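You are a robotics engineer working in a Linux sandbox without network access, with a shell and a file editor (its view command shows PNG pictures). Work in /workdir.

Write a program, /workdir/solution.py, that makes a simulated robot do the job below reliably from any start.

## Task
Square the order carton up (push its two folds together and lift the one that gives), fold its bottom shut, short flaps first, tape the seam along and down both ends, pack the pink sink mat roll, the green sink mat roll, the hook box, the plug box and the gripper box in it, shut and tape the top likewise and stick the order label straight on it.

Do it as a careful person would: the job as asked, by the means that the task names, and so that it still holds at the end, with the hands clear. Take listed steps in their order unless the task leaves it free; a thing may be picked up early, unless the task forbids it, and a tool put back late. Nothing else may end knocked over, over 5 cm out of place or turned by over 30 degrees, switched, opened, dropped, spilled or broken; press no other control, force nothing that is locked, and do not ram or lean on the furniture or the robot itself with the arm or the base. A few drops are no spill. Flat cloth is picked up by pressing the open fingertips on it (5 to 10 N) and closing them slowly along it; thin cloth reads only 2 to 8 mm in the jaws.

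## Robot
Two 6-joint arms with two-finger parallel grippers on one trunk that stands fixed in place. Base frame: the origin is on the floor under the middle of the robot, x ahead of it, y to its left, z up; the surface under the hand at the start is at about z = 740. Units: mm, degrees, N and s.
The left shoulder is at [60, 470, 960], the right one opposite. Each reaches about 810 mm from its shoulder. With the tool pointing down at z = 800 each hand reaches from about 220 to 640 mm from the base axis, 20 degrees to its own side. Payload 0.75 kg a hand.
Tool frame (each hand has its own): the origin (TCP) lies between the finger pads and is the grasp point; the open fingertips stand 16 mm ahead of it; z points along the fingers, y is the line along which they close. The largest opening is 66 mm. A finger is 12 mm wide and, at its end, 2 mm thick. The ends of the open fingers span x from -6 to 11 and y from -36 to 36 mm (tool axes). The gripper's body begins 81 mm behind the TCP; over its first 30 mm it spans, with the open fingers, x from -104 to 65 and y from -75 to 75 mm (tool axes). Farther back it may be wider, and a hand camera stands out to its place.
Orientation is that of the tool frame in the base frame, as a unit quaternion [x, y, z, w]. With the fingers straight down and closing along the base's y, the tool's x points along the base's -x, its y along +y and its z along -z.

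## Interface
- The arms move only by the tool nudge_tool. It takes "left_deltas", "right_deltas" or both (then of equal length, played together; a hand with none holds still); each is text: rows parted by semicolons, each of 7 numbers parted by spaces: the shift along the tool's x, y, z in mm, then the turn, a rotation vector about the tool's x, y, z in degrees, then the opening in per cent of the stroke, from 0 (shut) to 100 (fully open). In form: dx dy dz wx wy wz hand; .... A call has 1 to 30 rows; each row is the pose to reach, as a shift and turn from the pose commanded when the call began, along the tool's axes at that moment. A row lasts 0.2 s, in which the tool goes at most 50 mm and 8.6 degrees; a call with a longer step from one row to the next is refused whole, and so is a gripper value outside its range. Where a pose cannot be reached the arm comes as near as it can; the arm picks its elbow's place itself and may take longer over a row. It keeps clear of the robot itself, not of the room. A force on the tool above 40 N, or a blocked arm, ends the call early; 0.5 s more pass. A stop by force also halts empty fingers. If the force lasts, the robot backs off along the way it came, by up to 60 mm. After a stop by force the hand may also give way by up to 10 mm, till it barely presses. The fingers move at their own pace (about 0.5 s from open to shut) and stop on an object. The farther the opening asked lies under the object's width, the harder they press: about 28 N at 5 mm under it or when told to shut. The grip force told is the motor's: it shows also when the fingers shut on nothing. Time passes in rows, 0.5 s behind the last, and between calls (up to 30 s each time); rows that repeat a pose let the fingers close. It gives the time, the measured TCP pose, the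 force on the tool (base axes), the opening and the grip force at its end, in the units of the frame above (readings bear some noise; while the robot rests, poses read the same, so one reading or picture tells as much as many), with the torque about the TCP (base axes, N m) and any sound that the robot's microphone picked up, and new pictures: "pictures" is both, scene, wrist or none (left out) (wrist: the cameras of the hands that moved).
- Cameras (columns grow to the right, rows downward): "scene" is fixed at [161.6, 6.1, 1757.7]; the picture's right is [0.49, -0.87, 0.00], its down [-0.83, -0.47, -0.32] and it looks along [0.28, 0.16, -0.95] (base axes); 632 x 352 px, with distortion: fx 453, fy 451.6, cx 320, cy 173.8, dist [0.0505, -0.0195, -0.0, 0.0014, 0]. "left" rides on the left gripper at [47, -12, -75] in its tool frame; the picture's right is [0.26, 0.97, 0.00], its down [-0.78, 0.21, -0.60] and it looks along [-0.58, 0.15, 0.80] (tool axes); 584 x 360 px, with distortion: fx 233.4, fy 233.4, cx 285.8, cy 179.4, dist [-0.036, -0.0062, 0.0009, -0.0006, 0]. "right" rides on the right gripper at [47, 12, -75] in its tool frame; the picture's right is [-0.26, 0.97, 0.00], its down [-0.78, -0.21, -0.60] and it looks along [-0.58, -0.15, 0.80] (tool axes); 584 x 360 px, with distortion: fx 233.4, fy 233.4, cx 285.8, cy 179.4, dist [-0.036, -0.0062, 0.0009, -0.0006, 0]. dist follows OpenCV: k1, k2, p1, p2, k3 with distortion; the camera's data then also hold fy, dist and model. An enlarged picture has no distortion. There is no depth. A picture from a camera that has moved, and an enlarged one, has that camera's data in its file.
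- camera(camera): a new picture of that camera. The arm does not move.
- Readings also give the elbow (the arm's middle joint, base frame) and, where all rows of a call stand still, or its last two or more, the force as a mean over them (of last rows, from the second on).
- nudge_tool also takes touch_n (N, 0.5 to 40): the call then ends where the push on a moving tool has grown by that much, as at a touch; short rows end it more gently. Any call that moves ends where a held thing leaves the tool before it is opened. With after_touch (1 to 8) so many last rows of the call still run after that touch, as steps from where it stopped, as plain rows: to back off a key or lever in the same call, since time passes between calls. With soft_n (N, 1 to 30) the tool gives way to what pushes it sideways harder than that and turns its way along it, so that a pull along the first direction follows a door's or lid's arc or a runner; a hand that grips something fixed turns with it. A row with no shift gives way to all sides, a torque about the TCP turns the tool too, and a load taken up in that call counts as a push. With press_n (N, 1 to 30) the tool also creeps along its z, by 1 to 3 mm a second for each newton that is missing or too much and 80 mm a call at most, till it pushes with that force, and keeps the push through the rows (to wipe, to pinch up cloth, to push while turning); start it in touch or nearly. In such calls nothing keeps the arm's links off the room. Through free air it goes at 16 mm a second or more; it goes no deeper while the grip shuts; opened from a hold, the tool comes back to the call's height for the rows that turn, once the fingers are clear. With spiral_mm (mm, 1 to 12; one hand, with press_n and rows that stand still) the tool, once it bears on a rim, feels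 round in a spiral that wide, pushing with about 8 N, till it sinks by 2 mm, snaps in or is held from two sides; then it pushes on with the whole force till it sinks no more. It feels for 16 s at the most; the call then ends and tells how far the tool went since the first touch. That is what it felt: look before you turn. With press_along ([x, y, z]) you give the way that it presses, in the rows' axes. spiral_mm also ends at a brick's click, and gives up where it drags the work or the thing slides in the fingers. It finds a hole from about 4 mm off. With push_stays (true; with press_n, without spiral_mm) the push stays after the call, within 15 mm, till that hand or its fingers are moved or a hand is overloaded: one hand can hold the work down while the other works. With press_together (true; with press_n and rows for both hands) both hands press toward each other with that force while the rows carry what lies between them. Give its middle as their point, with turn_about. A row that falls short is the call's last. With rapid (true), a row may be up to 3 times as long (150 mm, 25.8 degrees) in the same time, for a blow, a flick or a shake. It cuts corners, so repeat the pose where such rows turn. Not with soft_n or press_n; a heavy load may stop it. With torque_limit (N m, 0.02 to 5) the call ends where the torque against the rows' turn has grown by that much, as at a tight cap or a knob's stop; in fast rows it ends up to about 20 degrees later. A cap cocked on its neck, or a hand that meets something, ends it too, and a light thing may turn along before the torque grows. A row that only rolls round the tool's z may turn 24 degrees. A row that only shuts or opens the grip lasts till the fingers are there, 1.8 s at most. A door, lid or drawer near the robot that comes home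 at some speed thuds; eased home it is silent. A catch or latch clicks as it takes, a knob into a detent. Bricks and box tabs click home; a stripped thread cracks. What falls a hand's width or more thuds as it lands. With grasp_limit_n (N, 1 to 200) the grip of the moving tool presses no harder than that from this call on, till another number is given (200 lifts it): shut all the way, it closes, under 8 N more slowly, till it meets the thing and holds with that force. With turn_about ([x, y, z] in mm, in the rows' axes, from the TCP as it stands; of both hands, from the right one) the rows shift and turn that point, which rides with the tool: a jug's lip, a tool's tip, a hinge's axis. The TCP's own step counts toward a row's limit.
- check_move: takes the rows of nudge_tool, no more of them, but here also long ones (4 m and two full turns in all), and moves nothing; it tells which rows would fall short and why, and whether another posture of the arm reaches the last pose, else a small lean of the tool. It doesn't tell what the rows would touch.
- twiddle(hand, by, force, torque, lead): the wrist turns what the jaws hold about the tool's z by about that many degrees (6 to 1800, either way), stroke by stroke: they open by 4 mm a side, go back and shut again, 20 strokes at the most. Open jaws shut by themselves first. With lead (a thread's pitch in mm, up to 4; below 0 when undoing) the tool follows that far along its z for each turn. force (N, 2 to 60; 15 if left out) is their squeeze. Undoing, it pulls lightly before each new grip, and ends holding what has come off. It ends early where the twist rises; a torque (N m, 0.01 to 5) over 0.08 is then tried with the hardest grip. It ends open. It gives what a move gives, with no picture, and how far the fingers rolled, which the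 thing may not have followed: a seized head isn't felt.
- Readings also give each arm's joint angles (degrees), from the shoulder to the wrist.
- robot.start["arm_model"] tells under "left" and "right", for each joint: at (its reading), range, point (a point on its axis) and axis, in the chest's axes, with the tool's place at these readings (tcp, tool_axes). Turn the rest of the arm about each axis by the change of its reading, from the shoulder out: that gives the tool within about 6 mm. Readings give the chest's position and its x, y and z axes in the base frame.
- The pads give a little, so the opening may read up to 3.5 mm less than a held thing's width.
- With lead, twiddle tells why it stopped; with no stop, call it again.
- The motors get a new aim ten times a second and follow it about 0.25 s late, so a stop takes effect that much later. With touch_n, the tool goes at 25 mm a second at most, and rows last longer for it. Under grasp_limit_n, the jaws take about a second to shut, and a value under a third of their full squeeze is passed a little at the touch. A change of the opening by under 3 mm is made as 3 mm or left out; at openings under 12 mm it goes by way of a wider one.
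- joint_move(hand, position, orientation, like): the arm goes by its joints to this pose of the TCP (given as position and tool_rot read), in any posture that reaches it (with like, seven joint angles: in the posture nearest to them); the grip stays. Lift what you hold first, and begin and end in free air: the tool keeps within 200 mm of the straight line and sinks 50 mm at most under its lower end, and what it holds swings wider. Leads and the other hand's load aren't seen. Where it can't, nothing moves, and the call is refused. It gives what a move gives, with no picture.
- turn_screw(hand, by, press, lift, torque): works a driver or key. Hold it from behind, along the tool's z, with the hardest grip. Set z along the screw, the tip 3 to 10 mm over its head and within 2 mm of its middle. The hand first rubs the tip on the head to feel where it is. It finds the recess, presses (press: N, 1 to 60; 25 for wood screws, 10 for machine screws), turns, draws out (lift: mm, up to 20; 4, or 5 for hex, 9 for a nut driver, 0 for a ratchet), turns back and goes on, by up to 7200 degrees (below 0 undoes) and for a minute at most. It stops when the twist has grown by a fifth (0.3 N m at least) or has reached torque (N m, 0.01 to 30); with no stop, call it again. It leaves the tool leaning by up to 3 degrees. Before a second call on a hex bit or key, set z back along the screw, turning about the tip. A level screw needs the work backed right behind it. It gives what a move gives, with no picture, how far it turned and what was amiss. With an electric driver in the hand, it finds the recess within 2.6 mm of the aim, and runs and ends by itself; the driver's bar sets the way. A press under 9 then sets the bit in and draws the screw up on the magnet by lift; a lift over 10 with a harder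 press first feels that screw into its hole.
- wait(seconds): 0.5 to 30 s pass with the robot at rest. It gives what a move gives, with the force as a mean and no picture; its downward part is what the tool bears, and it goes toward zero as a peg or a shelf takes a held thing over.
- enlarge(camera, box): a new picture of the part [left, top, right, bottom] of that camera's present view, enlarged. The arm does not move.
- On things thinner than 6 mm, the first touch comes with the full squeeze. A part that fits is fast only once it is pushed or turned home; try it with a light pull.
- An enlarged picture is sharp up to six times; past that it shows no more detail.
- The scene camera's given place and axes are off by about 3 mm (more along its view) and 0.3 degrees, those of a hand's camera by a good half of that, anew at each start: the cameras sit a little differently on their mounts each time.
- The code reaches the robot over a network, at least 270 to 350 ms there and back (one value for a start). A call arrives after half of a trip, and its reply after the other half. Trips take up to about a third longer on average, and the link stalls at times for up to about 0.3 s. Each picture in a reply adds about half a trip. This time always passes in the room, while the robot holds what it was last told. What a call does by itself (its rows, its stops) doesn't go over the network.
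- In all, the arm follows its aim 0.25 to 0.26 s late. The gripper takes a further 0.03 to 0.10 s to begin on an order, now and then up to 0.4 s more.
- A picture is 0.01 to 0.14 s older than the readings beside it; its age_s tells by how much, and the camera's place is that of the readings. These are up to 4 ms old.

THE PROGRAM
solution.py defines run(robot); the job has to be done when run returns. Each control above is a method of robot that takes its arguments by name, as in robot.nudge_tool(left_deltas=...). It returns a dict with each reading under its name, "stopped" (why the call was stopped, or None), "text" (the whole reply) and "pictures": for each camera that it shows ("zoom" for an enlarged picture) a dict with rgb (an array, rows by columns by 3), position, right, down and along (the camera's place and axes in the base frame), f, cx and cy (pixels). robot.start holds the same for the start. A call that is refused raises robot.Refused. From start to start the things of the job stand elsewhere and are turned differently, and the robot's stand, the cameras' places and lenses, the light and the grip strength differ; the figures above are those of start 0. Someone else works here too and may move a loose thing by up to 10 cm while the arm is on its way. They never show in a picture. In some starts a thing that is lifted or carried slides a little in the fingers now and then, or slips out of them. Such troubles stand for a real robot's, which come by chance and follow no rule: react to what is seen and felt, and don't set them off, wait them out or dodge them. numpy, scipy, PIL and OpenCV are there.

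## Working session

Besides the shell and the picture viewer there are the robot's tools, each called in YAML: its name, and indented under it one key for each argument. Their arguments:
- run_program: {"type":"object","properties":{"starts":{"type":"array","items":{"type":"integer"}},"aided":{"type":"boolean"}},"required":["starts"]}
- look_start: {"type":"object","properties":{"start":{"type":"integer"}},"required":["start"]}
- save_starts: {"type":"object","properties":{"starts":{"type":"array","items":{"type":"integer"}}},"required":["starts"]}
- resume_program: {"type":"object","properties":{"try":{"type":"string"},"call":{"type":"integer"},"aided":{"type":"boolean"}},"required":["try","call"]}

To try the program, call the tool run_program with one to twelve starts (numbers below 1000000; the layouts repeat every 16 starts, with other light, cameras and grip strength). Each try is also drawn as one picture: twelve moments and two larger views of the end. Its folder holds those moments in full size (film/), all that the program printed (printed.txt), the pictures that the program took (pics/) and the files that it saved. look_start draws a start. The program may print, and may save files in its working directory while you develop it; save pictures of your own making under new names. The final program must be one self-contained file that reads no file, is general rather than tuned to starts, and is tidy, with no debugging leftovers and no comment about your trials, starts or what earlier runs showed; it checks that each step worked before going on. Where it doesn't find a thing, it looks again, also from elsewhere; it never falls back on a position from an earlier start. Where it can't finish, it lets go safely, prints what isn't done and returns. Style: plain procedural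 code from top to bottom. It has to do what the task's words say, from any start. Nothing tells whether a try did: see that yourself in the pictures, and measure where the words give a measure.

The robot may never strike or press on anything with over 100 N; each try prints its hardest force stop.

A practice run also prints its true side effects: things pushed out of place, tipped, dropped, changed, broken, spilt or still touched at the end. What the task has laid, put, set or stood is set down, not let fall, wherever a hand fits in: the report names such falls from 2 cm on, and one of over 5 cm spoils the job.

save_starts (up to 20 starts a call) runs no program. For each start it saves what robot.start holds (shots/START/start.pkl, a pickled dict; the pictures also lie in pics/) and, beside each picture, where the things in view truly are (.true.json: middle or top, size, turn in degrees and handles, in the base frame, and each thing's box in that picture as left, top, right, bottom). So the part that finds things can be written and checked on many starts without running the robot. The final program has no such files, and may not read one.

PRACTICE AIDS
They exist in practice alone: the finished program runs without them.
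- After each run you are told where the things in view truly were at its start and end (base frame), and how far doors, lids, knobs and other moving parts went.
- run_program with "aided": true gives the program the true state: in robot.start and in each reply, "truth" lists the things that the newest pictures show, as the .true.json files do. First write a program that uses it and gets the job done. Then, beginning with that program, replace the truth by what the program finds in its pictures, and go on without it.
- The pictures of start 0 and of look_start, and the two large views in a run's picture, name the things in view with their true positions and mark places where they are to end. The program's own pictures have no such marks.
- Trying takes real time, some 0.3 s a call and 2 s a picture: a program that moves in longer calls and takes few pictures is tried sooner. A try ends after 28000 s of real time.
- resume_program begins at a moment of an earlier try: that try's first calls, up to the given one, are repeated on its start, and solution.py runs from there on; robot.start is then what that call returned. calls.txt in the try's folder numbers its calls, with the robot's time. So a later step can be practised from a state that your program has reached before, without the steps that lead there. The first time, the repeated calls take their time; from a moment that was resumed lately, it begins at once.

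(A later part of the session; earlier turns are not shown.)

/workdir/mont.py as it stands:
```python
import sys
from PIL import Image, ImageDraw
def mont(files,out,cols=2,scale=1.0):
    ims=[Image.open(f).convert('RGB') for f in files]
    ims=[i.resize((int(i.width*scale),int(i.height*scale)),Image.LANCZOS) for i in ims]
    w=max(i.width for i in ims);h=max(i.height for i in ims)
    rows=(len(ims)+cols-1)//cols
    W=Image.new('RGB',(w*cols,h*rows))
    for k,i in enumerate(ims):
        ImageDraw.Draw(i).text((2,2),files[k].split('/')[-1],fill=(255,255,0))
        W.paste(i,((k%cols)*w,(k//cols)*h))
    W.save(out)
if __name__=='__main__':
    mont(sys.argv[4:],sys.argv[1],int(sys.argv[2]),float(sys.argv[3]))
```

```bash
cd /workdir && ./last.sh 2>&1 | tail -70; ls dev; cat c.sh last.sh
```

```text
runs/070_start1
  look standing [379,3,-1,90,0,0,-18,-18] -> [378.0,2.6,-0.5,89.9] [2,0,-17,-17] [[106,157]] || FT=-18 in[377,3,748],-1
recognise pink sink mat roll scene [465.5,298.3,11.3] 152.0 156.0
recognise pink sink mat roll left [465.1,299.5,11.5] 108.0 123.0
note hover 120 [[464,300,760],[426,419,760]]
recognise pink sink mat roll left [466.2,299.7,11.4] 92.0 107.0
note hover 45 [[464,300,760],[426,419,760]]
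gripped pink sink mat roll t=651 |l p[466,300,766] m[0,1,0] u[0,0,0] F[1,-1,4] w39 || FB=90 FT=-18 RB=90 sh=90 in[377,3,748],-1
stowed pink sink mat roll True t=667 |l p[378,-22,775] m[0,0,4] u[0,0,0] F[-1,3,1] w39 || BB=90 BT=-17 FB=90 LB=90 RB=90 sh=90 in[377,3,748],-1
parted t=678 |l p[374,3,773] m[-1,0,-2] u[0,0,0] F[0,-1,2] w66 || BB=90 FB=90 FT=-18 LB=90 RB=90 sh=90 in[378,-6,748],-1
  look standing [378,3,-1,90,0,0,-18,-18] -> [378.9,-6.0,-0.6,90.0] [1,0,-17,-17] [[108,158]] || FT=-18 in[378,-6,748],-1
note [('sink',[375,-69,768])]
recognise green sink mat roll scene [428.0,417.9,1.6] 145.0 156.0
recognise green sink mat roll left [426.2,419.5,2.0] 146.0 149.0
note hover 120 [[375,-69,768],[426,419,760]]
recognise green sink mat roll left [427.9,418.8,1.9] 99.0 119.0
note hover 45 [[375,-69,768],[426,419,760]]
gripped green sink mat roll t=701 |l p[414,416,766] m[1,-2,-1] u[0,0,0] F[1,2,7] w39 || FB=90 FT=-18 LB=90 RB=90 sh=90 in[378,-6,748],-1
stowed green sink mat roll True t=719 |l p[366,16,777] m[1,-3,5] u[0,0,0] F[-2,4,1] w39 || BB=90 FB=90 FT=-18 LB=90 RB=90 sh=90 in[378,-6,748],-1
parted t=730 |l p[378,-6,775] m[1,0,-1] u[0,0,0] F[-3,6,4] w66 || BB=90 BT=-17 FB=90 LB=90 RB=90 sh=90 in[378,-2,748],-1
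  look standing [379,-6,-1,90,0,0,-18,-18] -> [379.3,-2.5,-0.8,90.0] [1,0,-17,-17] [[112,158]] || FT=-18 in[378,-2,748],-1
note [('sink',[376,-67,767]),('sink',[379,54,767])]
recognise hook box scene [351.7,-241.0,-23.5] 49.0 50.0
recognise hook box right [350.0,-240.9,-23.7] 30.0 30.0
note hover 120 [[350,-241,757]]
recognise hook box right [348.7,-242.0,-22.6] 3.0 50.0
note hover 45 [[353,-157,757]]
recognise hook box right [374.6,-146.8,72.5] 15.0 19.0
recognise hook box right [542.6,-177.6,23.5] 0.0 0.0
recognise hook box scene [354.6,-157.2,-18.1] 25.0 25.0
recognise hook box right [355.3,-156.7,-18.5] 31.0 31.0
note hover 120 [[353,-157,757]]
recognise hook box right [355.0,-156.0,-18.0] 39.0 39.0
note hover 45 [[353,-157,757]]
gripped hook box t=780 |r p[377,-165,769] m[1,2,0] u[0,0,0] F[-4,-2,4] w50 || BB=90 BT=-17 FB=90 LB=90 RB=90 sh=90 in[378,-2,748],-1
stowed hook box True t=800 |r p[422,3,784] m[-3,6,7] u[0,0,0] F[-4,-9,12] w41 || BB=90 BT=-146 FB=90 LB=90 RB=90 sh=90 in[398,166,748],13
MISS right [13. -0.  8.  1. -1. -1.] [-1.  0. -4.] time_s: 807.4
left_position: [246.6,458.1,1110.9]
left_tool_rot: [-0.005,1.0,0.019,0.001]
left_force: [-0.4,-0.1,0.2]
left_wrist_torque: [-0.02,0.02,0.03]
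left_gripper_width: 66.0
left_finger
MISS right [11.  0. 16.  0.  1.  0.] [ 2. -0.  3.] time_s: 812.1
left_position: [246.6,458.1,1110.9]
left_tool_rot: [-0.005,1.0,0.019,0.001]
left_force: [-0.2,0.1,-0.5]
left_wrist_torque: [0.04,-0.03,0.0]
left_gripper_width: 66.0
left_finger_
  look standing [379,-3,-1,90,0,0,-18,-18] -> [360.6,6.1,-3.2,90.0] [-6,3,-17,-20] [[16,161]] || FB=90 FT=-18 sh=90 in[393,204,748],11
  look standing [379,-3,-1,90,0,0,-18,-18] -> [348.9,7.0,7.4,90.0] [-2,0,-9,-18] [[44,179],[0,8],[0,11]] || FB=90 FT=-18 sh=90 in[393,204,748],11
aid.py
base0.py
cal1.py
cal2.py
cal3.py
cal4.py
cal5.py
calib.py
carton.py
close.py
core.py
design.py
dry.py
e1.py
e10.py
e11.py
e12.py
e13.py
e14.py
e15.py
e16.py
e17.py
e18.py
e19.py
e2.py
e20.py
e21.py
e22.py
e23.py
e24.py
e25.py
e26.py
e27.py
e28.py
e29.py
e3.py
e30.py
e31.py
e32.py
e33.py
e34.py
e35.py
e36.py
e37.py
e38.py
e39.py
e4.py
e5.py
e6.py
e7.py
e8.py
e9.py
f1.py
fit1.py
fit2.py
fit3.py
flap.py
gun.py
kin.py
lib.py
model.py
off.py
open_up.py
ortho.py
pack.py
parts
pnp.py
see.py
shut.py
tape.py
things.py
v1.py
v2.py
v3.py
v4.py
v5.py
v6.py
v7.py
#!/bin/bash
cd /workdir; cat $(for f in $(cat dev/parts) aid $1; do echo dev/$f.py; done) > solution.py
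if [ -n "$2" ]; then python3 - $2 $3 >> solution.py <<'P'
import sys,glob,pickle,base64,zlib
D=glob.glob(f'runs/{sys.argv[1]}*')[0]
f=glob.glob(f'{D}/**/ck_{sys.argv[2]}.pkl',recursive=True)[0]
b=open(f,'rb').read(); t=pickle.loads(b)['time']
c=min((abs(float(l.split()[1])-t),int(l.split()[0])) for l in open(D+'/calls.txt') if 'wait' in l)
print('CK=%r'%base64.b64encode(zlib.compress(b)).decode())
print(D,'call',c[1],file=sys.stderr)
P
fi
#!/bin/bash
# print the log of the newest run and make a montage of its pictures
cd /workdir; D=$(ls -dt runs/* | head -1); echo $D; cut -c1-${W:-260} $(find $D -name log.txt) | tail -n ${N:-200}
F=$(ls $D/pics/*.png | grep -v '/000_' | grep -E "${G:-zoom}" | tail -n ${1:-12})
[ -n "$F" ] && python3 mont.py pics/m.png ${C:-3} ${SC:-0.8} $F
```

View /workdir/runs/070_start1/film.png

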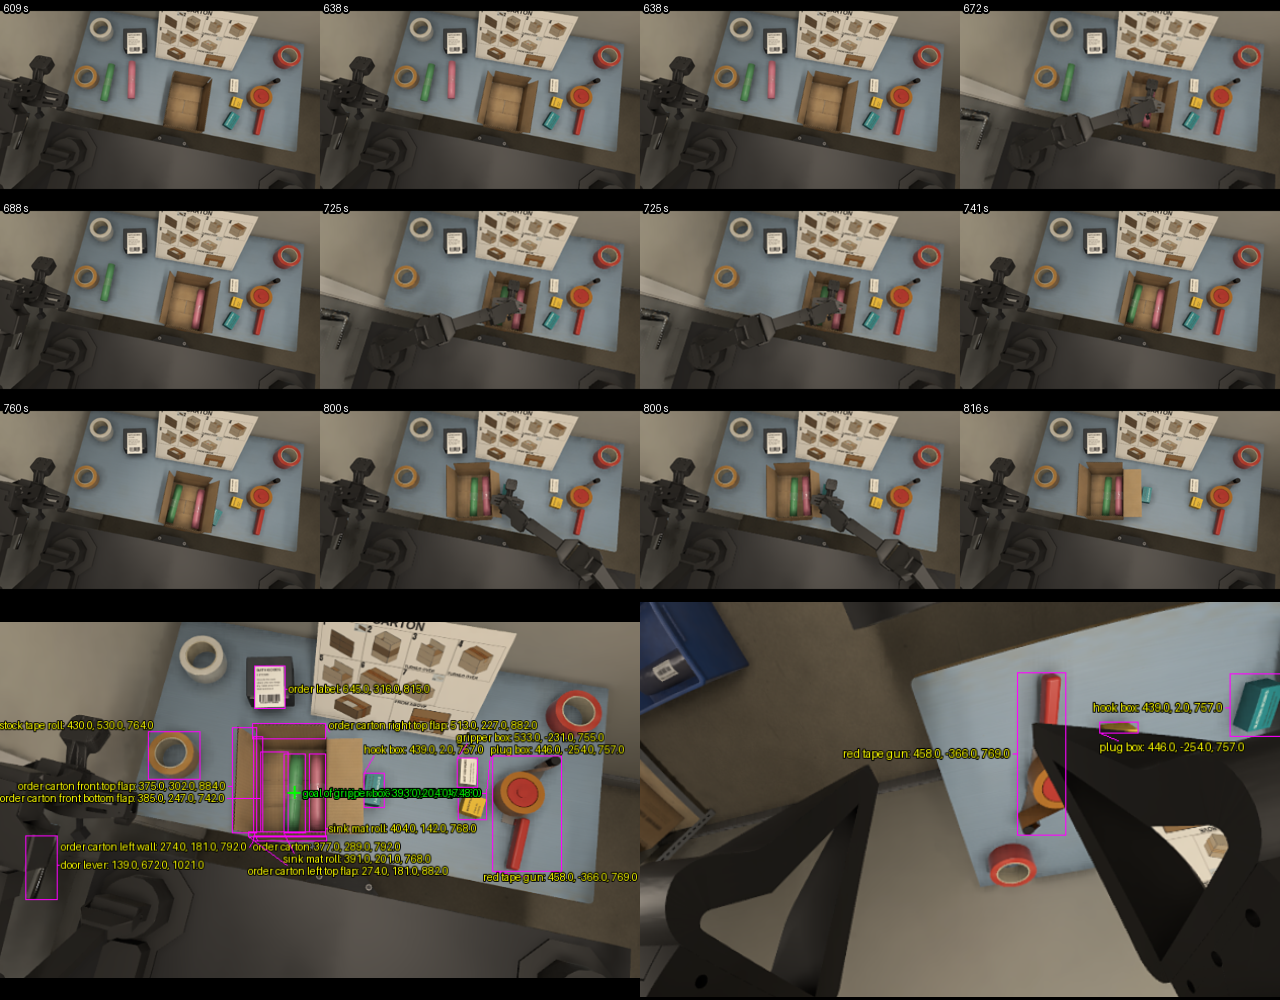

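```bash
cd /workdir && cat dev/core.py dev/aid.py
```

```text
import re

import cv2
import numpy as np
from scipy.spatial.transform import Rotation

X, Y, Z = np.eye(3)
HANDS = ('left', 'right')
SIDE = {'left': 1, 'right': -1}
S = {}  # the robot, its latest reply, what each hand was told and what is known of the carton


class Trouble(Exception):
    """A step did not work."""


def require(condition, trouble):
    if not condition:
        raise Trouble(trouble)


# ---------------------------------------------------------------- geometry

def A(*v):
    return np.array(v[0] if len(v) == 1 else v, float)


def norm(v):
    return float(np.linalg.norm(v))


def unit(v):
    return A(v) / norm(v)


def sin(deg):
    return np.sin(np.radians(deg))


def cos(deg):
    return np.cos(np.radians(deg))


def spin(vector):
    return Rotation.from_rotvec(np.radians(vector)).as_matrix()


def turn(axis, deg):
    return spin(unit(axis) * deg)


def rotvec(R):
    return np.degrees(Rotation.from_matrix(R).as_rotvec())


def frame(z, x):
    """Tool axes with the fingers along z and the camera side towards x."""
    z = unit(z)
    x = unit(A(x) - (A(x) @ z) * z)
    return np.column_stack([x, np.cross(z, x), z])


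def between(a, b, t):
    return a[0] + (b[0] - a[0]) * t, a[1] @ spin(rotvec(a[1].T @ b[1]) * t)


def apart(a, b):
    """Shift and turn from pose b to pose a, in base axes."""
    return np.r_[a[0] - b[0], rotvec(a[1] @ b[1].T)]


def shifted(p, d):
    return p[0] + d[:3], spin(d[3:]) @ p[1]


def wrap(deg, period=360):
    return (deg + period / 2) % period - period / 2


def limited(v, most):
    return v * min(1, most / max(norm(v), 1e-9))


# ---------------------------------------------------------------- the arms

# Degrees of sag per metre of lever (elbow, wrist, TCP) and of friction, for each joint.
SAG = A([[0, 0, 0], [3.0, -1.0, 1.0], [0, 3.7, 0.2], [0, 0, 1.5], [0, 0, 2.0], [0, 0, 0]])
SAG_AT_REST = A(0, -0.7, 0.6, 0, 0, 0)
FRICTION = A(0.27, 0.58, 0.52, 0.28, 0.19, 0.37)
YIELD = A(1.1, 0.24, 0.33, 0.75, 1.5, 5.0)  # degrees per N m
UPPER_ARM, FOREARM, WRIST = 305.9, 300.0, 199.7


def reach(hand, p, R):
    """How far the wrist stands from the shoulder."""
    return norm(p - WRIST * R[:, 2] - S['shoulder'][hand])


def arm(hand, p, R):
    """Joint angles, joint axes and points on these axes for a tool pose."""
    shoulder, wrist = S['shoulder'][hand], p - WRIST * R[:, 2]
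    v = wrist - shoulder
    d = min(norm(v), UPPER_ARM + FOREARM - 1)
    waist = np.arctan2(v[1], v[0])
    out, side = A(np.cos(waist), np.sin(waist), 0), A(-np.sin(waist), np.cos(waist), 0)
    upper = np.arctan2(v @ out, v[2]) - np.arccos((UPPER_ARM ** 2 + d * d - FOREARM ** 2) / (2 * UPPER_ARM * d))
    elbow = shoulder + UPPER_ARM * (np.sin(upper) * out + np.cos(upper) * Z)
    fore = unit(wrist - elbow)
    F = np.column_stack([np.cross(side, fore), side, fore])
    M = F.T @ R
    roll, pitch = np.arctan2(M[1, 2], M[0, 2]), np.arccos(np.clip(M[2, 2], -1, 1))
    q = np.degrees([waist, upper, np.arctan2(fore @ out, fore[2]) - upper, roll, pitch, np.arctan2(M[2, 1], -M[2, 0])])
    axes = A(Z, side, side, fore, F @ A(-np.sin(roll), np.cos(roll), 0), R[:, 2])
    return q, axes, A(shoulder, shoulder, elbow, wrist, wrist, wrist)


def tool_at(hand, q):
    upper = turn(Z, q[0]) @ turn(Y, q[1])
    fore = upper @ turn(Y, q[2])
    R = fore @ turn(Z, q[3]) @ turn(Y, q[4]) @ turn(Z, q[5])
    return S['shoulder'][hand] + UPPER_ARM * upper[:, 2] + FOREARM * fore[:, 2] + WRIST * R[:, 2], R


def sway(hand, p, R):
    """The tool's shift and turn for one degree of each joint."""
    _, axes, points = arm(hand, p, R)
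    return np.vstack([np.radians(np.cross(axes, p - points)).T, axes.T])


def lead(hand, p, R, heading):
    """How far the command has to lie off a pose to make up for sag, friction, joint errors and loads."""
    _, axes, points = arm(hand, p, R)
    levers = A([[np.cross(m - o, Z) @ a for m in (points[2], points[3], p)] for a, o in zip(axes, points)])
    dq = (SAG * levers).sum(1) / 1000 + SAG_AT_REST + FRICTION * heading - S['errors'][hand][:6]
    for push, point in S['loads'][hand].values():
        dq -= YIELD * (np.cross(p + R @ point - points, push) * axes).sum(1) / 1000
    return sway(hand, p, R) @ dq


def reading(hand):
    return A(S['reply'][hand + '_position']), Rotation.from_quat(S['reply'][hand + '_tool_rot']).as_matrix()


def pose(hand):
    """Where the tool truly is."""
    read = reading(hand)
    return shifted(read, sway(hand, *read) @ S['errors'][hand][:6])


def force(hand):
    return A(S['reply'][hand + '_force'])


def width(hand):
    return S['reply'][hand + '_gripper_width']


def at(hand, *opening):
    return (*S['aim'][hand], *opening)


def miss(hand):
    return pose(hand)[0] - S['aim'][hand][0]


def begin(robot):
    S.update(robot=robot, reply=robot.start, heard=[])
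    S['shoulder'] = {h: A(robot.start['chest position']) + A(robot.start['arm_model'][h]['point'][1]) for h in HANDS}
    S['errors'] = {'scene': np.zeros(6), 'left': np.zeros(12), 'right': np.zeros(12)}
    S['lens'] = robot.start['pictures']['scene']
    S['aim'] = {h: pose(h) for h in HANDS}
    S['told'] = {h: reading(h) for h in HANDS}
    S['opening'] = {h: 100 for h in HANDS}
    S['loads'] = {h: {} for h in HANDS}
    for key in ('heading', 'trim', 'push'):
        S[key] = {h: np.zeros(6) for h in HANDS}


def reachable(hand, p, R, near):
    """The pose itself, or one close to it if the arm would be stretched or a joint at its stop; `near` are joint angles close by."""
    q = near + wrap(arm(hand, p, R)[0] - near)
    return tool_at(hand, np.clip(q, (-170, -100, 12, -166, 0, -170), (170, 68.5, 174, 166, 123, 170)))


def strain(hand, p, R):
    """A measure of how awkward a pose is for the arm."""
    q = arm(hand, p, R)[0]
    over = A(q[1] - 64, abs(q[3]) - 70, 25 - q[4], abs(q[5]) - 155, reach(hand, p, R) - 580)
    return np.maximum(over, 0).sum() + abs(q[5]) / 40


def curve(hand, a, b):
    """The way from pose a to pose b; the wrist rolls the long way round where its stop is in the way."""
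    rolls = np.unwrap([arm(hand, *between(a, b, t))[0][5] for t in np.linspace(0, 1, 9)], period=360)
    extra = wrap(rolls[-1]) - rolls[-1]
    return lambda t: (between(a, b, t)[0], between(a, b, t)[1] @ turn(Z, extra * t))


def path_rows(ways, step, deg):
    """Cut the hands' ways into rows; all hands pass their waypoints together."""
    rows = {h: [] for h in ways}
    last, opening = {h: S['aim'][h] for h in ways}, dict(S['opening'])
    for k in range(max(map(len, ways.values()))):
        goal = {h: way[min(k, len(way) - 1)] for h, way in ways.items()}
        curves = {h: curve(h, last[h], goal[h]) for h in ways}
        gaps = [10 * apart(c(0.1), c(0)) for c in curves.values()]
        count = int(max(1, *[np.ceil(max(norm(g[:3]) / step, norm(g[3:]) / deg) - 1e-6) for g in gaps]))
        for h in ways:
            opening[h] = goal[h][2] if len(goal[h]) > 2 else opening[h]
            rows[h] += [(*curves[h]((i + 1) / count), opening[h]) for i in range(count)]
        last = goal
    return rows


def send(rows, options):
    """Send commanded poses, 30 rows a call. Tells why the arms stopped, if they did."""
    fine = {h: [] for h in rows}
    last = {h: S['told'][h] for h in rows}
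    for k in range(len(next(iter(rows.values())))):
        gaps = [apart(rows[h][k], last[h]) for h in rows]
        count = int(max(1, *[np.ceil(max(norm(g[:3]) / 48, norm(g[3:]) / 8.4)) for g in gaps]))
        for h in rows:
            fine[h] += [(*between(last[h], rows[h][k], (i + 1) / count), rows[h][k][2]) for i in range(count)]
            last[h] = rows[h][k]
    for first in range(0, len(next(iter(fine.values()))), 30):
        call = dict(options)
        for h in rows:
            p0, R0 = S['told'][h]
            part = fine[h][first:first + 30]
            call[h + '_deltas'] = ';'.join(' '.join('%.3f' % v for v in (*(R0.T @ (p - p0)), *rotvec(R0.T @ R), g))
                                           for p, R, g in part)
            S['told'][h], S['opening'][h] = part[-1][:2], part[-1][2]
        S['reply'] = S['robot'].nudge_tool(**call)
        S['heard'] += re.findall(r'\b(rip|snap|thud)\b', S['reply']['text'])
        if S['reply']['stopped']:
            return S['reply']['stopped']
    return None


def move(step=30, deg=7, hold=0, give=None, fix=0, free=None, options={}, **ways):
    """Take the hands through their waypoints (position, axes[, opening]).

    In free air (give=None) the error left at the end trims the following commands, and is
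    corrected up to `fix` times. In touch, at most `give` mm of it are added as a push.
    """
    rows, told = path_rows(ways, step, deg), {h: [] for h in ways}
    for h in ways:
        if give is None:
            S['push'][h] = np.zeros(6)
        before = arm(h, *pose(h))[0]
        for p, R, g in rows[h]:
            if reach(h, p, R) > 594:
                print('REACH', h, round(reach(h, p, R)))
            q = arm(h, p, R)[0]
            S['heading'][h] = np.clip(S['heading'][h] + wrap(q - before) / 0.15, -1, 1)
            before = q
            command = shifted((p, R), lead(h, p, R, S['heading'][h]) + S['trim'][h] + S['push'][h])
            told[h].append((*reachable(h, *command, q), g))
        told[h] += told[h][-1:] * hold
        S['aim'][h] = rows[h][-1][:2]
    stopped = send(told, options)
    for h in ways:
        error = apart(S['aim'][h], pose(h))
        if stopped:
            print('STOP', stopped)
            S['aim'][h], S['told'][h] = pose(h), reading(h)
            S['push'][h], S['trim'][h] = np.zeros(6), np.zeros(6)
        elif give is None:
            if norm(error[:3]) > 15:
                print('MISS', h, np.round(error), np.round(force(h)), S['reply']['text'][:200])
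            S['trim'][h] = S['trim'][h] + np.r_[limited(error[:3], 8), limited(error[3:], 2)]
        else:
            if free is not None:
                error[:3] -= (error[:3] @ free) * free
            push = S['push'][h] + error
            S['push'][h] = np.r_[limited(push[:3], give), limited(push[3:], give / 8)]
    off = [h for h in ways if norm(miss(h)) > 2]
    if fix and off and not stopped:
        return move(give=give, fix=fix - 1, free=free, **{h: [at(h)] for h in off})
    return not stopped


def go(hand, *way, **how):
    return move(**{hand: way}, **how)


def swing(hand, goal):
    """Waypoints to a pose along which all joints turn evenly."""
    a, b = arm(hand, *S['aim'][hand])[0], arm(hand, *goal[:2])[0]
    return [(*tool_at(hand, q), *goal[2:]) for q in np.linspace(a, b, int(norm(b - a) // 7) + 2)[1:]]


def grip(hand, opening, **options):
    send({hand: [(*S['told'][hand], opening)] * 2}, options)


def bear(hand, push=(0, 0, 0), point=(0, 0, 0)):
    """Have the following moves stand up to this force on the tool."""
    S['loads'][hand]['touch'] = A(push), A(point)


def wait(seconds):
    S['reply'] = S['robot'].wait(seconds=seconds)


def up(w, dz):
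    return (w[0] + dz * Z, *w[1:])


def back(w, d):
    return (w[0] - d * w[1][:, 2], *w[1:])


def tip(point, R, *opening):
    """The pose that has the middle between the fingertips at this point."""
    return (A(point) - 16 * R[:, 2], R, *opening)

import pickle,base64,zlib
_log=open('log.txt','w')
def print(*a): _log.write(' '.join(map(str,a)).replace(', ',',')+'\n'); _log.flush()
def f1(v): return np.round(A(v),1).tolist()
def i0(v): return np.round(v).astype(int).tolist()
class Proxy:
    def __init__(s,r): s.r=r; s.truth=r.start.get('truth',[]); s.fresh=False
    def __getattr__(s,k):
        f=getattr(s.r,k)
        if k in('start','Refused'): return f
        def call(**a):
            o=f(**a); s.fresh=bool(o.get('truth'))
            if s.fresh: s.truth=o['truth']
            if k=='nudge_tool':
                x=[l for l in o['text'].split('\n') if l.strip() and not l.startswith(('left_','right_','time_s','chest','truth','done','ran all','right joints','left joints','stops so'))]
                if x: print('   >>',' | '.join(x)[:200])
            return o
        return call
def ck(name):
    wait(0.5)
    d={k:v for k,v in S.items() if k not in('robot','reply')}; d['time']=S['reply']['time_s']
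    d['lens']={**d['lens'],'rgb':np.zeros(d['lens']['rgb'].shape,np.uint8)}
    pickle.dump(d,open(f'ck_{name}.pkl','wb'))
def resume(robot):
    S.update(pickle.loads(zlib.decompress(base64.b64decode(CK)))); S['robot']=Proxy(robot); S['reply']=robot.start; S.setdefault('heard',[])
def snap(P=(420,0,830),w=230): return picture('scene',A(P),w)
def hcam(h): return picture(h)
def hzoom(h,P,w):
    p0,R=pose(h); s=SIDE[h]
    c=project(dict(position=p0+R@A(47,-12*s,-75),right=R@unit([0.26*s,0.97,0]),down=R@unit([-.78,.21*s,-.6]),along=R@unit([-.58,.15*s,.8]),f=233.4,cx=285.8,cy=179.4),P)
    try: return S['robot'].enlarge(camera=h,box=[int(max(0,c[0]-w)),int(max(0,c[1]-w*.6)),int(min(584,c[0]+w)),int(min(360,c[1]+w*.6))])['pictures']['zoom']
    except S['robot'].Refused as e: print(e)
def truth(): return {t['name'].replace('order carton ',''):t for t in S['robot'].truth}
def short(k): return {'left bottom flap':'LB','right bottom flap':'RB','front bottom flap':'FB','back bottom flap':'BB','left top flap':'LT','right top flap':'RT','front top flap':'FT','back top flap':'BT','left wall':'sh','right wall':'sh'}.get(k)
def told():
    Tt=truth()
    s=' '.join(f"{k}={v:.0f}" for k,v in sorted({short(k):t['now'] for k,t in Tt.items() if short(k) and 'now' in t}.items()) if abs(v)>2.5)
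    if 'back wall' in Tt and 'sh=' not in s: s+=f" sh={180-Tt['back wall']['now']:.0f}"
    if 'inside' in Tt: s+=f" in{i0(Tt['inside']['top'])},{Tt['inside']['yaw']:.0f}"
    return s
def T(tag,*more,pic=False,hands=HANDS):
    if tag in('calib','recognise','lay out','note'): return print(tag,*more)
    if pic: snap()
    s=' '.join(map(str,(tag,*more)))+f" t={S['reply'].get('time_s'):.0f}"
    for h in ([hands] if isinstance(hands,str) else hands):
        s+=f" |{h[0]} p{i0(pose(h)[0])} m{i0(miss(h))} u{i0(S['push'][h][:3])} F{i0(force(h))} w{width(h):.0f}"
    print(s,'|| '+told() if S['robot'].fresh else '')
_looks=[]
def LOOK(model,guess,spread,cams,x,found):
    print('  look',model.__name__,i0(guess),'->',f1(x[:4]),i0(x[4:]),i0(found),'||',told())
    _looks.append(dict(model=model.__name__,upright=S.get('upright'),guess=A(guess),spread=spread,x=x,truth=S['robot'].truth,cams=[{**c,'rgb':np.clip(c['rgb'],0,255).astype(np.uint8)} for c in cams]))
    pickle.dump(_looks,open('looks.pkl','wb'))
def flaps(*a): pass
def TWIST(): return 'tz%.2f/%.2f q4=%d'%(rotvec(reading('right')[1].T@S['told']['right'][1])[2]/5,A(S['reply']['right_wrist_torque'])@reading('right')[1][:,2],S['reply']['right_joint angles'][4])
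def GUN(cams=None):
    if cams: pickle.dump((cams,pose('right'),truth()),open('gun.pkl','wb'))
    g=truth().get('red tape gun'); p,R=pose('right')
    if not g: return 'nogun'
    return f"handle{f1(R.T@(A(g['handles'][0])-p))} centre{f1(R.T@(A(g['centre'])-p))}"
def WHERE(name):
    return [i0(t['centre']) for t in S['robot'].truth if t['name'][-8:]==name[-8:]]
```

```bash
cd /workdir && cat dev/things.py dev/pack.py dev/e39.py
```

```text
# ---------------------------------------------------------------- the goods, the tape gun and the label

WHITE = tinted(0, 180, 0, 0.3, bright=0.7)
GUN_HUB, GUN_HANDLE = A(-105.5, 60, 27), A(-233, 33, 0)  # from the roller, as the gun lies

# For each thing: a colour, and the size and middle height of what shows in it (of the gun, its hub).
THINGS = {
    'pink sink mat roll': (tinted(-11, 12, 0.2, 0.6), A(200, 37.5, 37.5), 20),
    'green sink mat roll': (tinted(122, 25, 0.18), A(200, 37.5, 37.5), 20),
    'hook box': (tinted(172, 20, 0.1), A(80, 45, 35), 17.5),
    'plug box': (tinted(45, 8, 0.4), A(50, 50, 35), 17.5),
    'gripper box': (WHITE, A(70, 40, 1), 29.5),
    'tape gun': (tinted(3, 11, 0.4), A(71, 71, 1), 56),
    'label': (WHITE, A(114, 76, 1), 74.5),
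}


def drum(centre, axes, diameter, length):
    """A cylinder along the third axis, as a prism of six blocks."""
    return [solid(centre, axes @ turn(Z, a), diameter * 0.99, diameter * 0.265, length) for a in range(0, 180, 30)]


def shape(name, x, y, yaw):
    _, size, height = THINGS[name]
    centre, axes = A(x, y, TABLE + height), turn(Z, yaw)
    if name == 'tape gun':
        return drum(centre, axes, *size[1:]) + [solid(centre + axes @ (GUN_HANDLE - GUN_HUB), axes, 128, 22, 28)]
    if 'roll' in name:
        return drum(centre, axes @ frame(X, Z), size[1], size[0])
    return [solid(centre, axes, *size)]


def candidates(name, cam):
    """Where this picture has patches of the thing's colour and about its size, the likeliest first."""
    tint, size, height = THINGS[name]
    out = []
    for centre, long, short, yaw in blobs(cam, tint, TABLE + height):
        extra = A(long, short) - size[:2]
        if (extra > -0.6 * size[:2]).all() and (extra < 12 + 1.2 * size[2]).all() and centre[0] > 200:
            out.append((norm(extra - 0.25 * size[2]), A(*centre[:2], yaw)))
    return [place for _, place in sorted(out, key=lambda c: c[0])[:3]]


def recognise(name, cam, guess, turns=(0,)):
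    """The thing's place (x, y, yaw), if its outline fits the picture near the guess."""
    cam = {**cam, 'hiding': cam['hiding'] + S['panels']}
    fits = [fit(lambda x: (shape(name, *x), [cam]), guess + A(0, 0, more), (15, 15, 15), THINGS[name][0],
                spans=(25, 15, 8, 4, 3), spacing=6) for more in turns]
    place, ((found, shown),) = max(fits, key=lambda f: f[1][0, 0])
    T('recognise', name, cam['name'], f1(place), found, shown)
    return place if found > max(20, 0.65 * shown) else None


def search(name, cam):
    turns = range(0, 360, 20) if name == 'tape gun' else range(0, 180, 30) if 'box' in name else (0,)
    for guess in candidates(name, cam):
        close = view('scene', A(*guess[:2], TABLE + 30), 200 if name == 'tape gun' else 120) if cam['name'] == 'scene' else cam
        place = recognise(name, close, guess, turns)
        if place is not None:
            return place
    return None


def find(name, hand):
    """Look for a thing with the scene camera and, failing that, with a hand's camera from several places."""
    place, side = search(name, view('scene')), SIDE[hand]
    for x, y, heading in ((420, 300, -80), (290, 300, 0), (440, 200, 60), (500, 330, 0), (350, 330, -110)):
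        if place is None:
            go(hand, up(at(hand), max(0, 990 - at(hand)[0][2])))
            go(hand, *swing(hand, (A(x, side * y, 990), turn(Z, side * heading) @ DOWN)), hold=2)
            place = search(name, view(hand))
    require(place is not None, f'the {name} was not found')
    return place


def hover(name, hand, over):
    """Bring the hand down to over(place, rise), looking at the thing on the way; begin anew if it has moved."""
    place = find(name, hand)
    for _ in range(5):
        for rise in (120, 45):
            go(hand, *swing(hand, over(place, rise)), step=40, fix=1)
            seen = recognise(name, view(hand), place)
            T('note', 'hover', rise, WHERE(name))
            if seen is None or norm(seen - place) > 12:
                break
            place = seen
        else:
            return place
        go(hand, over(place, 120))
        place = search(name, view(hand))
        if place is None:
            park(hand)
            place = find(name, hand)
    raise Trouble(f'the {name} could not be made out from close by')


# ---------------------------------------------------------------- turning over and packing

PACKING_SPOT = A(378, 5, 0)

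# For each article: the hand, where it is to lie in the carton, where it is held along its length, and the tilt towards the robot.
GOODS = {
    'pink sink mat roll': ('left', (0, -26), 0, 10),
    'green sink mat roll': ('left', (0, 26), -15, 10),
    'hook box': ('right', (68, 0), -22, 25),
    'plug box': ('right', (-5, 0), 0, 10),
    'gripper box': ('right', (-71, 0), 18, -7),
}
HAND_CORNERS = A([[0, 80, -73], [0, -80, -73], [-110, 0, -90], [72, 0, -73]])


def turn_over():
    """Clamp the carton between the fingertips of both hands and roll it onto its taped bottom, in two quarter turns."""
    def clamp(centre, angle, tilt=0, off=0):
        M = turn(Z, yaw * max(0, 1 - angle / 90)) @ turn(Y, -angle)
        return {h: tip(centre + SIDE[h] * (WIDTH / 2 + BOARD + 1 + off) * M[:, 1],
                       M @ turn(X, SIDE[h] * tilt) @ frame(-SIDE[h] * Y, Z), 100) for h in HANDS}

    def carry(*clamps, **how):
        move(**{h: [c[h] for c in clamps] for h in HANDS}, **how)

    def press(newtons):
        for h in HANDS:
            bear(h, SIDE[h] * newtons * Y, 16 * Z)

    def quarter(start, angle, end, tilt):
        carry(clamp(start, angle, off=9), step=20, fix=2)
        for newtons in (4, 10):
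            press(newtons)
            carry(clamp(start, angle), step=4, hold=1, give=0)
        T('clamp', round(norm(pose('left')[0] - pose('right')[0])), pic=True)
        carry(clamp(A(*start[:2], TABLE + 235), angle), step=12, give=0)
        T('lifted', round(norm(pose('left')[0] - pose('right')[0])), pic=True)
        require(norm(pose('left')[0] - pose('right')[0]) > WIDTH + 28, 'the carton slipped from between the hands')
        carry(*[clamp(A(*end[:2], TABLE + 235), angle + a) for a in range(10, 91, 10)], deg=5, give=0)
        T('rolled', round(norm(pose('left')[0] - pose('right')[0])), pic=True)
        carry(clamp(end + 25 * Z, angle + 90, tilt / 2), step=12, give=6, free=Y)
        T('above', pic=True)
        carry(clamp(end - 3 * Z, angle + 90, tilt), step=4, hold=1, give=0)
        T('down', pic=True)
        press(0)
        carry(clamp(end, angle + 90, tilt, 12), step=4, give=0)

    C, e, _ = look([90] * 4)
    yaw, start = S['carton'][2], C + 20 * e - 28 * Z
    middle, end = A(*start[:2], TABLE + 144), PACKING_SPOT + A(-20, 0, TABLE + 87)
    move(step=45, **{h: swing(h, w) for h, w in clamp(start + 110 * Z, 0, 10, 40).items()})
    quarter(start, 0, middle, 0)
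    quarter(middle + 53 * X, 90, end, -16)
    carry(clamp(end + 40 * Z, 180, -25, 35), clamp(end + 150 * Z, 180, -25, 50), step=20)
    park(*HANDS)
    S['upright'], S['carton'] = True, A(*PACKING_SPOT[:2], 0, 90)
    look([0] * 4)


def height(name):
    _, size, middle = THINGS[name]
    return middle + size[2] / 2


def holding(name, centre, axes, *opening):
    """The hand's pose for an article with this middle and these axes."""
    _, _, along, tilt = GOODS[name]
    high = 7 if 'roll' in name else height(name) / 2 - 3
    return (centre + axes @ A(along, 0, high), axes @ turn(Y, -tilt) @ DOWN, *opening)


def best_grasp(name, place, rise=0):
    """The way to take an article that keeps the hand off the carton's flaps; `rise` lifts it along its approach."""
    hand, size = GOODS[name][0], THINGS[name][1]
    side, options = SIDE[hand], []
    for more in (0, 90, 180, 270) if size[0] == size[1] else (0, 180):
        for lean in (0, 10, 20, 30):
            axes = turn(X, -side * lean) @ turn(Z, place[2] + more)
            p, R = holding(name, A(*place[:2], TABLE + height(name) / 2), axes)
            corners = p + HAND_CORNERS @ R.T
            crowding = max(0, 125 - (side * (corners[:, 1] - S['carton'][1])).min()) + max(0, corners[:, 0].max() - 690)
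            cost = 2 * crowding + lean / 2 + strain(hand, p, R) + strain(hand, p + 120 * Z, R)
            options.append((cost, p + rise * axes[:, 2], R))
    return (*min(options, key=lambda option: option[0])[1:], min(100, (size[1] + 22) / 0.66))


def pick(name):
    hand, size = GOODS[name][0], THINGS[name][1]
    place = hover(name, hand, lambda place, rise: best_grasp(name, place, rise))
    go(hand, best_grasp(name, place), step=10, fix=1)
    grip(hand, 0, grasp_limit_n=12)
    T('gripped', name, pic=True, hands=hand)
    held = abs(width(hand) - size[1]) < 8
    go(hand, (*best_grasp(name, place, 60)[:2], 0 if held else 100), step=15, give=0)
    return held


def stow(name):
    """Set the held article down in the carton; tells whether it stayed in the fingers till then."""
    def inside(y, z, lean):
        return holding(name, A(*C[:2], TABLE + z) + x * e + y * t, turn(e, lean) @ turn(Z, S['carton'][2]))

    hand, (x, y), _, _ = GOODS[name]
    C, e, t = place()
    floor, lean = 2 * BOARD + height(name) / 2, y / 2
    way = [inside(15 * SIDE[hand], 222, -15 * SIDE[hand]), inside(0.2 * y, 130, 0.2 * lean), inside(0.7 * y, floor + 35, 0.8 * lean)]
    held = (go(hand, up(at(hand), TABLE + 230 - at(hand)[0][2])) and go(hand, *swing(hand, way[0]), fix=1)
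            and go(hand, *way[1:], step=15, fix=1) and go(hand, inside(y, floor + 6, lean), inside(y, floor - 2, lean), step=6, hold=1, give=0))
    T('stowed', name, held, pic=True, hands=hand)
    grip(hand, min(100, (THINGS[name][1][1] + 9) / 0.66), grasp_limit_n=200)
    if held and 'roll' in name:
        # Open the fingers beside the roll, to roll it to the wall and leave a lane for the boxes.
        low = tip(A(*C[:2], TABLE + 20), frame(0.18 * e - Z, -e), 0)
        go(hand, back(at(hand), 38), step=12, give=0)
        go(hand, up(low, 42), hold=2, fix=1)
        go(hand, low, *[(*low[:2], opening) for opening in range(10, 101, 10)], step=10, give=0)
        T('parted', pic=True, hands='left')
        go(hand, up(at(hand, 60), 5), way[1], way[0], step=15, give=0)
    elif held:
        go(hand, back(at(hand), 30), *way[::-1], step=15, give=0)
    park(hand)
    return held


def pack():
    for name in GOODS:
        for _ in range(3):
            if pick(name) and stow(name):
                break
        look((0, 0, -18, -18))
        T('note', [(k, i0(v['centre'])) for v in S['robot'].truth for k in [v['name'][:4]] if k in ('sink','hook','plug','grip') and abs(v['centre'][1]) < 150])
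def run(robot):
    resume(robot); look((0,0,-18,-18))
    pack(); ck('n'); spread(); ck('o')
```

```bash
cd /workdir && cat dev/see.py dev/carton.py dev/calib.py
```

```text
# ---------------------------------------------------------------- seeing

def project(cam, points):
    d = A(points) - cam['position']
    depth = np.maximum(d @ cam['along'], 1)
    x, y = d @ cam['right'] / depth, d @ cam['down'] / depth
    k1, k2, p1, p2, k3 = cam.get('dist', [0] * 5)
    r2 = np.minimum(x * x + y * y, 4)
    s = 1 + r2 * (k1 + r2 * (k2 + r2 * k3))
    x, y = x * s + 2 * p1 * x * y + p2 * (r2 + 2 * x * x), y * s + p1 * (r2 + 2 * y * y) + 2 * p2 * x * y
    return np.stack([cam['cx'] + cam['f'] * x, cam['cy'] + cam.get('fy', cam['f']) * y], -1)


def rays(cam, pixels):
    K = A([[cam['f'], 0, cam['cx']], [0, cam.get('fy', cam['f']), cam['cy']], [0, 0, 1]])
    xy = cv2.undistortPoints(A(pixels).reshape(-1, 1, 2), K, A(cam.get('dist', [0] * 5))).reshape(-1, 2)
    return xy[:, :1] * cam['right'] + xy[:, 1:] * cam['down'] + cam['along']


def at_height(cam, pixels, z):
    d = rays(cam, pixels)
    return cam['position'] + d * ((z - cam['position'][2]) / d[:, 2])[:, None]


def moved(cam, d, about):
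    R = spin(d[3:])
    return {**cam, 'position': about + d[:3] + R @ (cam['position'] - about),
            **{k: R @ cam[k] for k in ('right', 'down', 'along')}}


def righted(cam, errors):
    """A picture with its camera's true place, given the errors of its mount and of its arm's joints."""
    if cam['name'] == 'scene':
        return moved(cam, errors['scene'], cam['position'])
    (p, R), e = cam['tool'], errors[cam['name']]
    return moved(moved(cam, np.r_[R @ e[6:9], R @ e[9:]], cam['position']), cam['sway'] @ e[:6], p)


def solid(centre, axes, *size):
    return A(centre), axes, A(size) / 2


def robot_solids():
    """The arms as blocks, a little too large: they hide what lies behind them."""
    out = []
    for h in HANDS:
        p, R = pose(h)
        _, _, joints = arm(h, p, R)
        for z, length, wide, thick in ((7, 22, 34, 14), (-15, 22, 48, 25), (-50, 48, 64, 36)):
            out += [solid(p + R @ A(1, s * (width(h) + thick - 4) / 2, z), R, wide, thick, length) for s in (-1, 1)]
        out += [solid(p + R @ A(0, 0, -90), R, 64, 168, 40), solid(p + R @ A(-20, 0, -112), R, 190, 64, 72),
                solid(p + R @ A(0, 0, -170), R, 96, 96, 140)]
        out += [solid((a + b) / 2, frame(b - a, np.cross(b - a, Z)), 100, 90, norm(b - a) + 70)
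                for a, b in (joints[1:3], joints[2:4])]
    return out


def picture(name, point=None, radius=None):
    """A picture from a camera; the scene camera's may be enlarged to show that far round a point."""
    if point is None:
        cam = S['robot'].camera(camera=name)['pictures'][name]
    else:
        lens = S['lens']
        rows, columns = lens['rgb'].shape[:2]
        half = np.minimum(lens['f'] * radius / norm(point - lens['position']), rows / 2) * A(columns / rows, 1)
        middle = np.clip(project(lens, point), half, A(columns, rows) - half)
        box = np.r_[middle - half, middle + half].round().astype(int).tolist()
        cam = S['robot'].enlarge(camera=name, box=box)['pictures']['zoom']
    cam = {**cam, 'name': name, 'hiding': robot_solids(), **{k: A(cam[k]) for k in ('position', 'right', 'down', 'along')}}
    if name in HANDS:
        cam.update(tool=reading(name), sway=sway(name, *reading(name)))
    return cam


def view(name, *where):
    """A picture with its camera's true place, in even colours."""
    cam = righted(picture(name, *where), S['errors'])
    return {**cam, 'rgb': (cam['rgb'] * S['gains'][name]).astype(np.float32)}


def first_hit(cam, pixels, solids):
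    """For each pixel, the number of the solid that shows there, or -1."""
    d = rays(cam, pixels)
    nearest, which = np.full(len(d), np.inf), np.full(len(d), -1)
    for k, (centre, axes, half) in enumerate(solids):
        origin, way = (cam['position'] - centre) @ axes, d @ axes + 1e-12
        a, b = (-half - origin) / way, (half - origin) / way
        enters = np.minimum(a, b).max(1)
        hit = (enters < np.maximum(a, b).min(1)) & (enters > 0) & (enters < nearest)
        nearest[hit], which[hit] = enters[hit], k
    return which


def edge_points(solids, spacing):
    """Points along the edges: their solid's number, place and direction in its axes."""
    out = []
    for k, (_, _, half) in enumerate(solids):
        for i in np.flatnonzero(half > 3):
            count = int(max(2, 2 * half[i] // spacing))
            out += [(k, *(half * np.roll([(2 * t + 1) / count - 1, a, b], i)), *np.eye(3)[i])
                    for t in range(count) for a in (-1, 1) for b in (-1, 1)]
    out = A(out)
    return out[:, 0].astype(int), out[:, 1:4], out[:, 4:]


def placed(solids, which, local):
    centres, axes = A([s[0] for s in solids]), A([s[1] for s in solids])
    return centres[which] + np.einsum('nij,nj->ni', axes[which], local)


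def outline(cam, solids, points):
    """The edge points that lie on the outline in this picture, with their pixels and outward normals."""
    which, local, along = points
    pixels = project(cam, placed(solids, which, local))
    tangent = project(cam, placed(solids, which, local + along)) - pixels
    normal = tangent[:, ::-1] * A(1, -1) / (np.linalg.norm(tangent, axis=1, keepdims=True) + 1e-9)
    a, b = (first_hit(cam, pixels + s * normal, solids + cam['hiding']) for s in (-0.3, 0.3))
    normal[a < 0] *= -1
    good = ((a < 0) != (b < 0)) & (np.maximum(a, b) < len(solids))
    good &= ((pixels > 4) & (pixels < A(cam['rgb'].shape[1::-1]) - 5)).all(1)
    return np.flatnonzero(good), pixels[good], normal[good]


def sample(image, pixels):
    pixels = pixels.astype(np.float32)
    return cv2.remap(image, pixels[..., 0], pixels[..., 1], cv2.INTER_LINEAR, borderMode=cv2.BORDER_REPLICATE)


def find_edges(rgb, tinted, pixels, normal, span):
    """How far along each normal the thing's colour ends, and whether it clearly does."""
    steps = np.arange(-span - 4, span + 5)
    line = pixels[:, None] + steps[:, None] * normal[:, None]
    mask, colours = sample(tinted, line), sample(rgb, line)
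    drop = (mask[:, :-6] + mask[:, 1:-5] - mask[:, 5:-1] - mask[:, 6:]) / 2
    change = np.linalg.norm(colours[:, 2:] - colours[:, :-2], axis=2)
    score = np.where(drop > 0.45, change[:, 2:-2], 0) * np.exp(-(steps[3:-3] / span) ** 2)
    best, rows = score[:, 1:-1].argmax(1) + 3, np.arange(len(pixels))
    before, peak, after = (change[rows, best + k] for k in (-1, 0, 1))
    shift = np.clip(0.5 * (after - before) / np.maximum(2 * peak - before - after, 1e-6), -1, 1)
    return steps[best + 1] + shift, score[rows, best - 2] > 0


def fit(model, guess, spread, tint, spans=(30, 20, 10, 5, 3), spacing=12):
    """Fit model(x) = (solids, pictures) to the outlines in the pictures.

    Gives x and, for each picture, how many outline points were found in place and how many should show.
    """
    x, spread = A(guess), A(spread)
    solids, cams = model(x)
    points = edge_points(solids, spacing)
    images = [(cam['rgb'].astype(np.float32), tint(cam['rgb']).astype(np.float32)) for cam in cams]
    for span in spans:
        solids, cams = model(x)
        marks = []
        for cam, image in zip(cams, images):
            chosen, pixels, normal = outline(cam, solids, points)
            offset, clear = find_edges(*image, pixels, normal, span) if len(chosen) else (np.zeros(0), np.zeros(0, bool))
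            marks.append((chosen[clear], (pixels + offset[:, None] * normal)[clear], normal[clear], len(chosen)))

        def gaps(x):
            solids, cams = model(x)
            P = placed(solids, *points[:2])
            return [((project(cam, P[k]) - edge) * normal).sum(1) for cam, (k, edge, normal, _) in zip(cams, marks)]

        r = np.concatenate(gaps(x))
        J = np.column_stack([(np.concatenate(gaps(x + 0.01 * d)) - r) / 0.01 for d in np.diag(spread)])
        step = np.zeros(len(x))
        for scale in np.geomspace(span, span / 5, 8):
            weight = 1 / (1 + ((r + J @ step) / scale) ** 2) ** 2 / (span / 2) ** 2
            step = -np.linalg.solve(J.T * weight @ J + np.eye(len(x)), J.T * weight @ r + (x - guess) / spread)
        x = x + step * spread
    return x, A([((abs(g) < 2).sum(), m[3]) for g, m in zip(gaps(x), marks)])


def tinted(hue, within, least, most=1.01, bright=0.1):
    """A test for pixels of about this hue whose saturation lies between two bounds."""
    def test(rgb):
        smooth = cv2.GaussianBlur(rgb.astype(np.float32) / 255, (0, 0), 0.6)
        h, s, v = cv2.split(cv2.cvtColor(smooth, cv2.COLOR_RGB2HSV))
        return (abs(wrap(h - hue)) <= within) & (s >= least) & (s < most) & (v > bright)
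    return test


CARDBOARD = tinted(30, 13, 0.27, 0.75)


def blobs(cam, tint, z):
    """Patches of a colour as rectangles at height z: (centre, long side, short side, yaw), largest first."""
    mask = cv2.morphologyEx(tint(cam['rgb']).astype(np.uint8), cv2.MORPH_OPEN, np.ones((3, 3)))
    out = []
    for rim in cv2.findContours(mask, cv2.RETR_EXTERNAL, cv2.CHAIN_APPROX_SIMPLE)[0]:
        centre, (a, b), yaw = cv2.minAreaRect(at_height(cam, rim, z)[:, :2].astype(np.float32))
        out.append((A(*centre, z), max(a, b), min(a, b), wrap(yaw + 90 * (a < b), 180)))
    return sorted(out, key=lambda blob: -blob[1] * blob[2])


# ---------------------------------------------------------------- the carton

TABLE = 740
LENGTH, WIDTH, FLAP, BOARD = 240, 170, 86, 3.6
LONG_HINGE, SHORT_HINGE = 50.5, 46.5  # from the middle of the walls
FLAT = 2  # the angle between the walls of the flat carton


def carton_solids(centre, axes, shear, ahead, behind):
    """The carton's panels. The axes run along the long walls, across them and through the tube.

    ahead and behind give the flaps' angles at the tube's two ends (0: in line with the wall,
    90: shut), in the order: short walls at -e and +e, long walls at +t and -t.
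    """
    e, t, a = axes.T
    s = cos(shear) * e + sin(shear) * t
    out = []
    for k, (middle, along, length, hinge) in enumerate((
            (-LENGTH / 2 * e, -s, WIDTH, SHORT_HINGE), (LENGTH / 2 * e, s, WIDTH, SHORT_HINGE),
            (WIDTH / 2 * s, -e, LENGTH, LONG_HINGE), (-WIDTH / 2 * s, e, LENGTH, LONG_HINGE))):
        outward = np.cross(along, a)
        middle = centre + middle + BOARD / 2 * outward
        out.append(solid(middle, frame(a, along), length + 1, BOARD, 2 * hinge))
        for end, angle in ((a, ahead[k]), (-a, behind[k])):
            d = cos(angle) * end - sin(angle) * outward
            out.append(solid(middle + hinge * end + FLAP / 2 * d, frame(d, along), length - 6, BOARD, FLAP))
    return out


def lying(x, y, yaw, shear):
    """The carton on a long wall, its bottom flaps towards the robot."""
    centre = A(x, y, TABLE + BOARD + WIDTH / 2 * sin(shear))
    return carton_solids(centre, turn(Z, yaw) @ frame(-X, -Y), shear, [0] * 4, [0] * 4)


def standing(x, y, yaw, shear, *flaps):
    """The carton with an open end up: on its other end's flaps or, once that is shut, on that."""
    lower = 90 if S['upright'] else 0
    return carton_solids(A(x, y, hinge_height() - SHORT_HINGE), turn(Z, yaw), shear, flaps, [lower] * 4)


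def hinge_height():
    return TABLE + (BOARD / 2 if S['upright'] else FLAP) + LONG_HINGE + SHORT_HINGE


def measure(model, guess, spread, hands=()):
    """Fit a model of the carton to new pictures; the hands' cameras help where the scene camera is not enough."""
    cams = [view('scene', A(*guess[:2], 830), 250)] + [view(h) for h in hands]
    for attempt in range(2):
        x, found = fit(lambda x: (model(*x), cams), guess, spread, CARDBOARD, spans=(40, 30, 20, 10, 5, 3))
        LOOK(model, guess, spread, cams, x, found)
        if found[:, 0].sum() > max(25, 0.5 * found[:, 1].sum()):
            S['carton'], S['panels'] = x, model(*x)
            return x
        cams = [view('scene', A(*x[:2], 830), 300)] + [view(h) for h in HANDS]
    raise Trouble('the carton is not as expected')


def place():
    """The middle between the standing carton's short hinges, and the directions of its long and short walls."""
    x, y, yaw, shear = S['carton'][:4]
    return A(x, y, hinge_height()), turn(Z, yaw) @ X, turn(Z, yaw + shear) @ X


def look(flaps, hands=()):
    measure(standing, np.r_[S['carton'][:4], flaps], (15, 15, 5, 0.3 if S['upright'] else 6) + (10,) * 4, hands)
    return place()


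def spot():
    """Where the carton stands to be shut."""
    return A(420 if S['upright'] else 398, -10, 0)


# ---------------------------------------------------------------- calibration

DOWN = frame(-Z, -X)
PARK = {'left': (A(250, 450, 1120), DOWN, 100), 'right': (A(250, -500, 1120), DOWN, 100)}
WORK = A(430, 20, 780)

# Postures of the left arm from which its camera sees the flat carton; the right arm mirrors them.
VIEWS = A([[10, 22, 112, -100, 58, -103], [-35, 47, 53, -38, 60, -100], [-78, 36, 66, 30, 68, -57],
           [-42, 19, 96, 0, 65, 8], [-65, 3, 122, 70, 44, 74], [-9, 48, 50, -23, 101, 121]])


def park(*hands):
    move(step=45, deg=8, **{h: [up(at(h), max(0, 1000 - at(h)[0][2]))] for h in hands})
    move(step=45, deg=8, **{h: swing(h, PARK[h]) for h in hands})


def survey():
    shots = [picture('scene', WORK, 230)]
    for h in HANDS:
        for q in VIEWS * A(SIDE[h], 1, 1, SIDE[h], 1, SIDE[h]):
            go(h, *swing(h, tool_at(h, q)), step=45, deg=8, hold=2)
            shots.append(picture(h))
        park(h)
    return shots + [picture('scene', WORK, 230)]


def calibrate():
    """Find the errors of the joints' readings and of the cameras' mounts from views of the flat carton."""
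    def errors(x):
        return {'scene': x[3:9], 'left': x[9:21], 'right': x[21:]}

    def model(x):
        return lying(*x[:3], FLAT), [righted(cam, errors(x)) for cam in shots]

    spread = np.r_[15, 15, 4, 4, 4, 6, [0.3] * 3, 2 * ([1] * 3 + [2.5] * 3 + [2] * 3 + [0.17] * 3)]
    park(*HANDS)
    for _ in range(3):
        shots = survey()
        for centre, _, _, yaw in blobs(shots[0], CARDBOARD, TABLE + 10)[:1]:
            guess = np.r_[centre[:2], wrap(yaw + 90, 180), np.zeros(30)]
            x, found = fit(model, guess, spread, CARDBOARD, spans=(45, 35, 25, 15, 8, 4, 3, 3))
            T('calib', f1(x), i0(100 * found[:, 0] / (found[:, 1] + 1e-9)))
            if (found[:, 0] >= 0.5 * found[:, 1]).all():
                S['errors'], S['carton'], S['gains'] = errors(x), np.r_[x[:3], FLAT], {}
                S['aim'], S['trim'] = {h: pose(h) for h in HANDS}, {h: np.zeros(6) for h in HANDS}
                for name in S['errors']:
                    board = np.vstack([cam['rgb'][CARDBOARD(cam['rgb'])] for cam in shots if cam['name'] == name])
                    S['gains'][name] = A(157, 120, 80) / np.median(board, 0)
                return
    raise Trouble('the flat carton was not found')
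```

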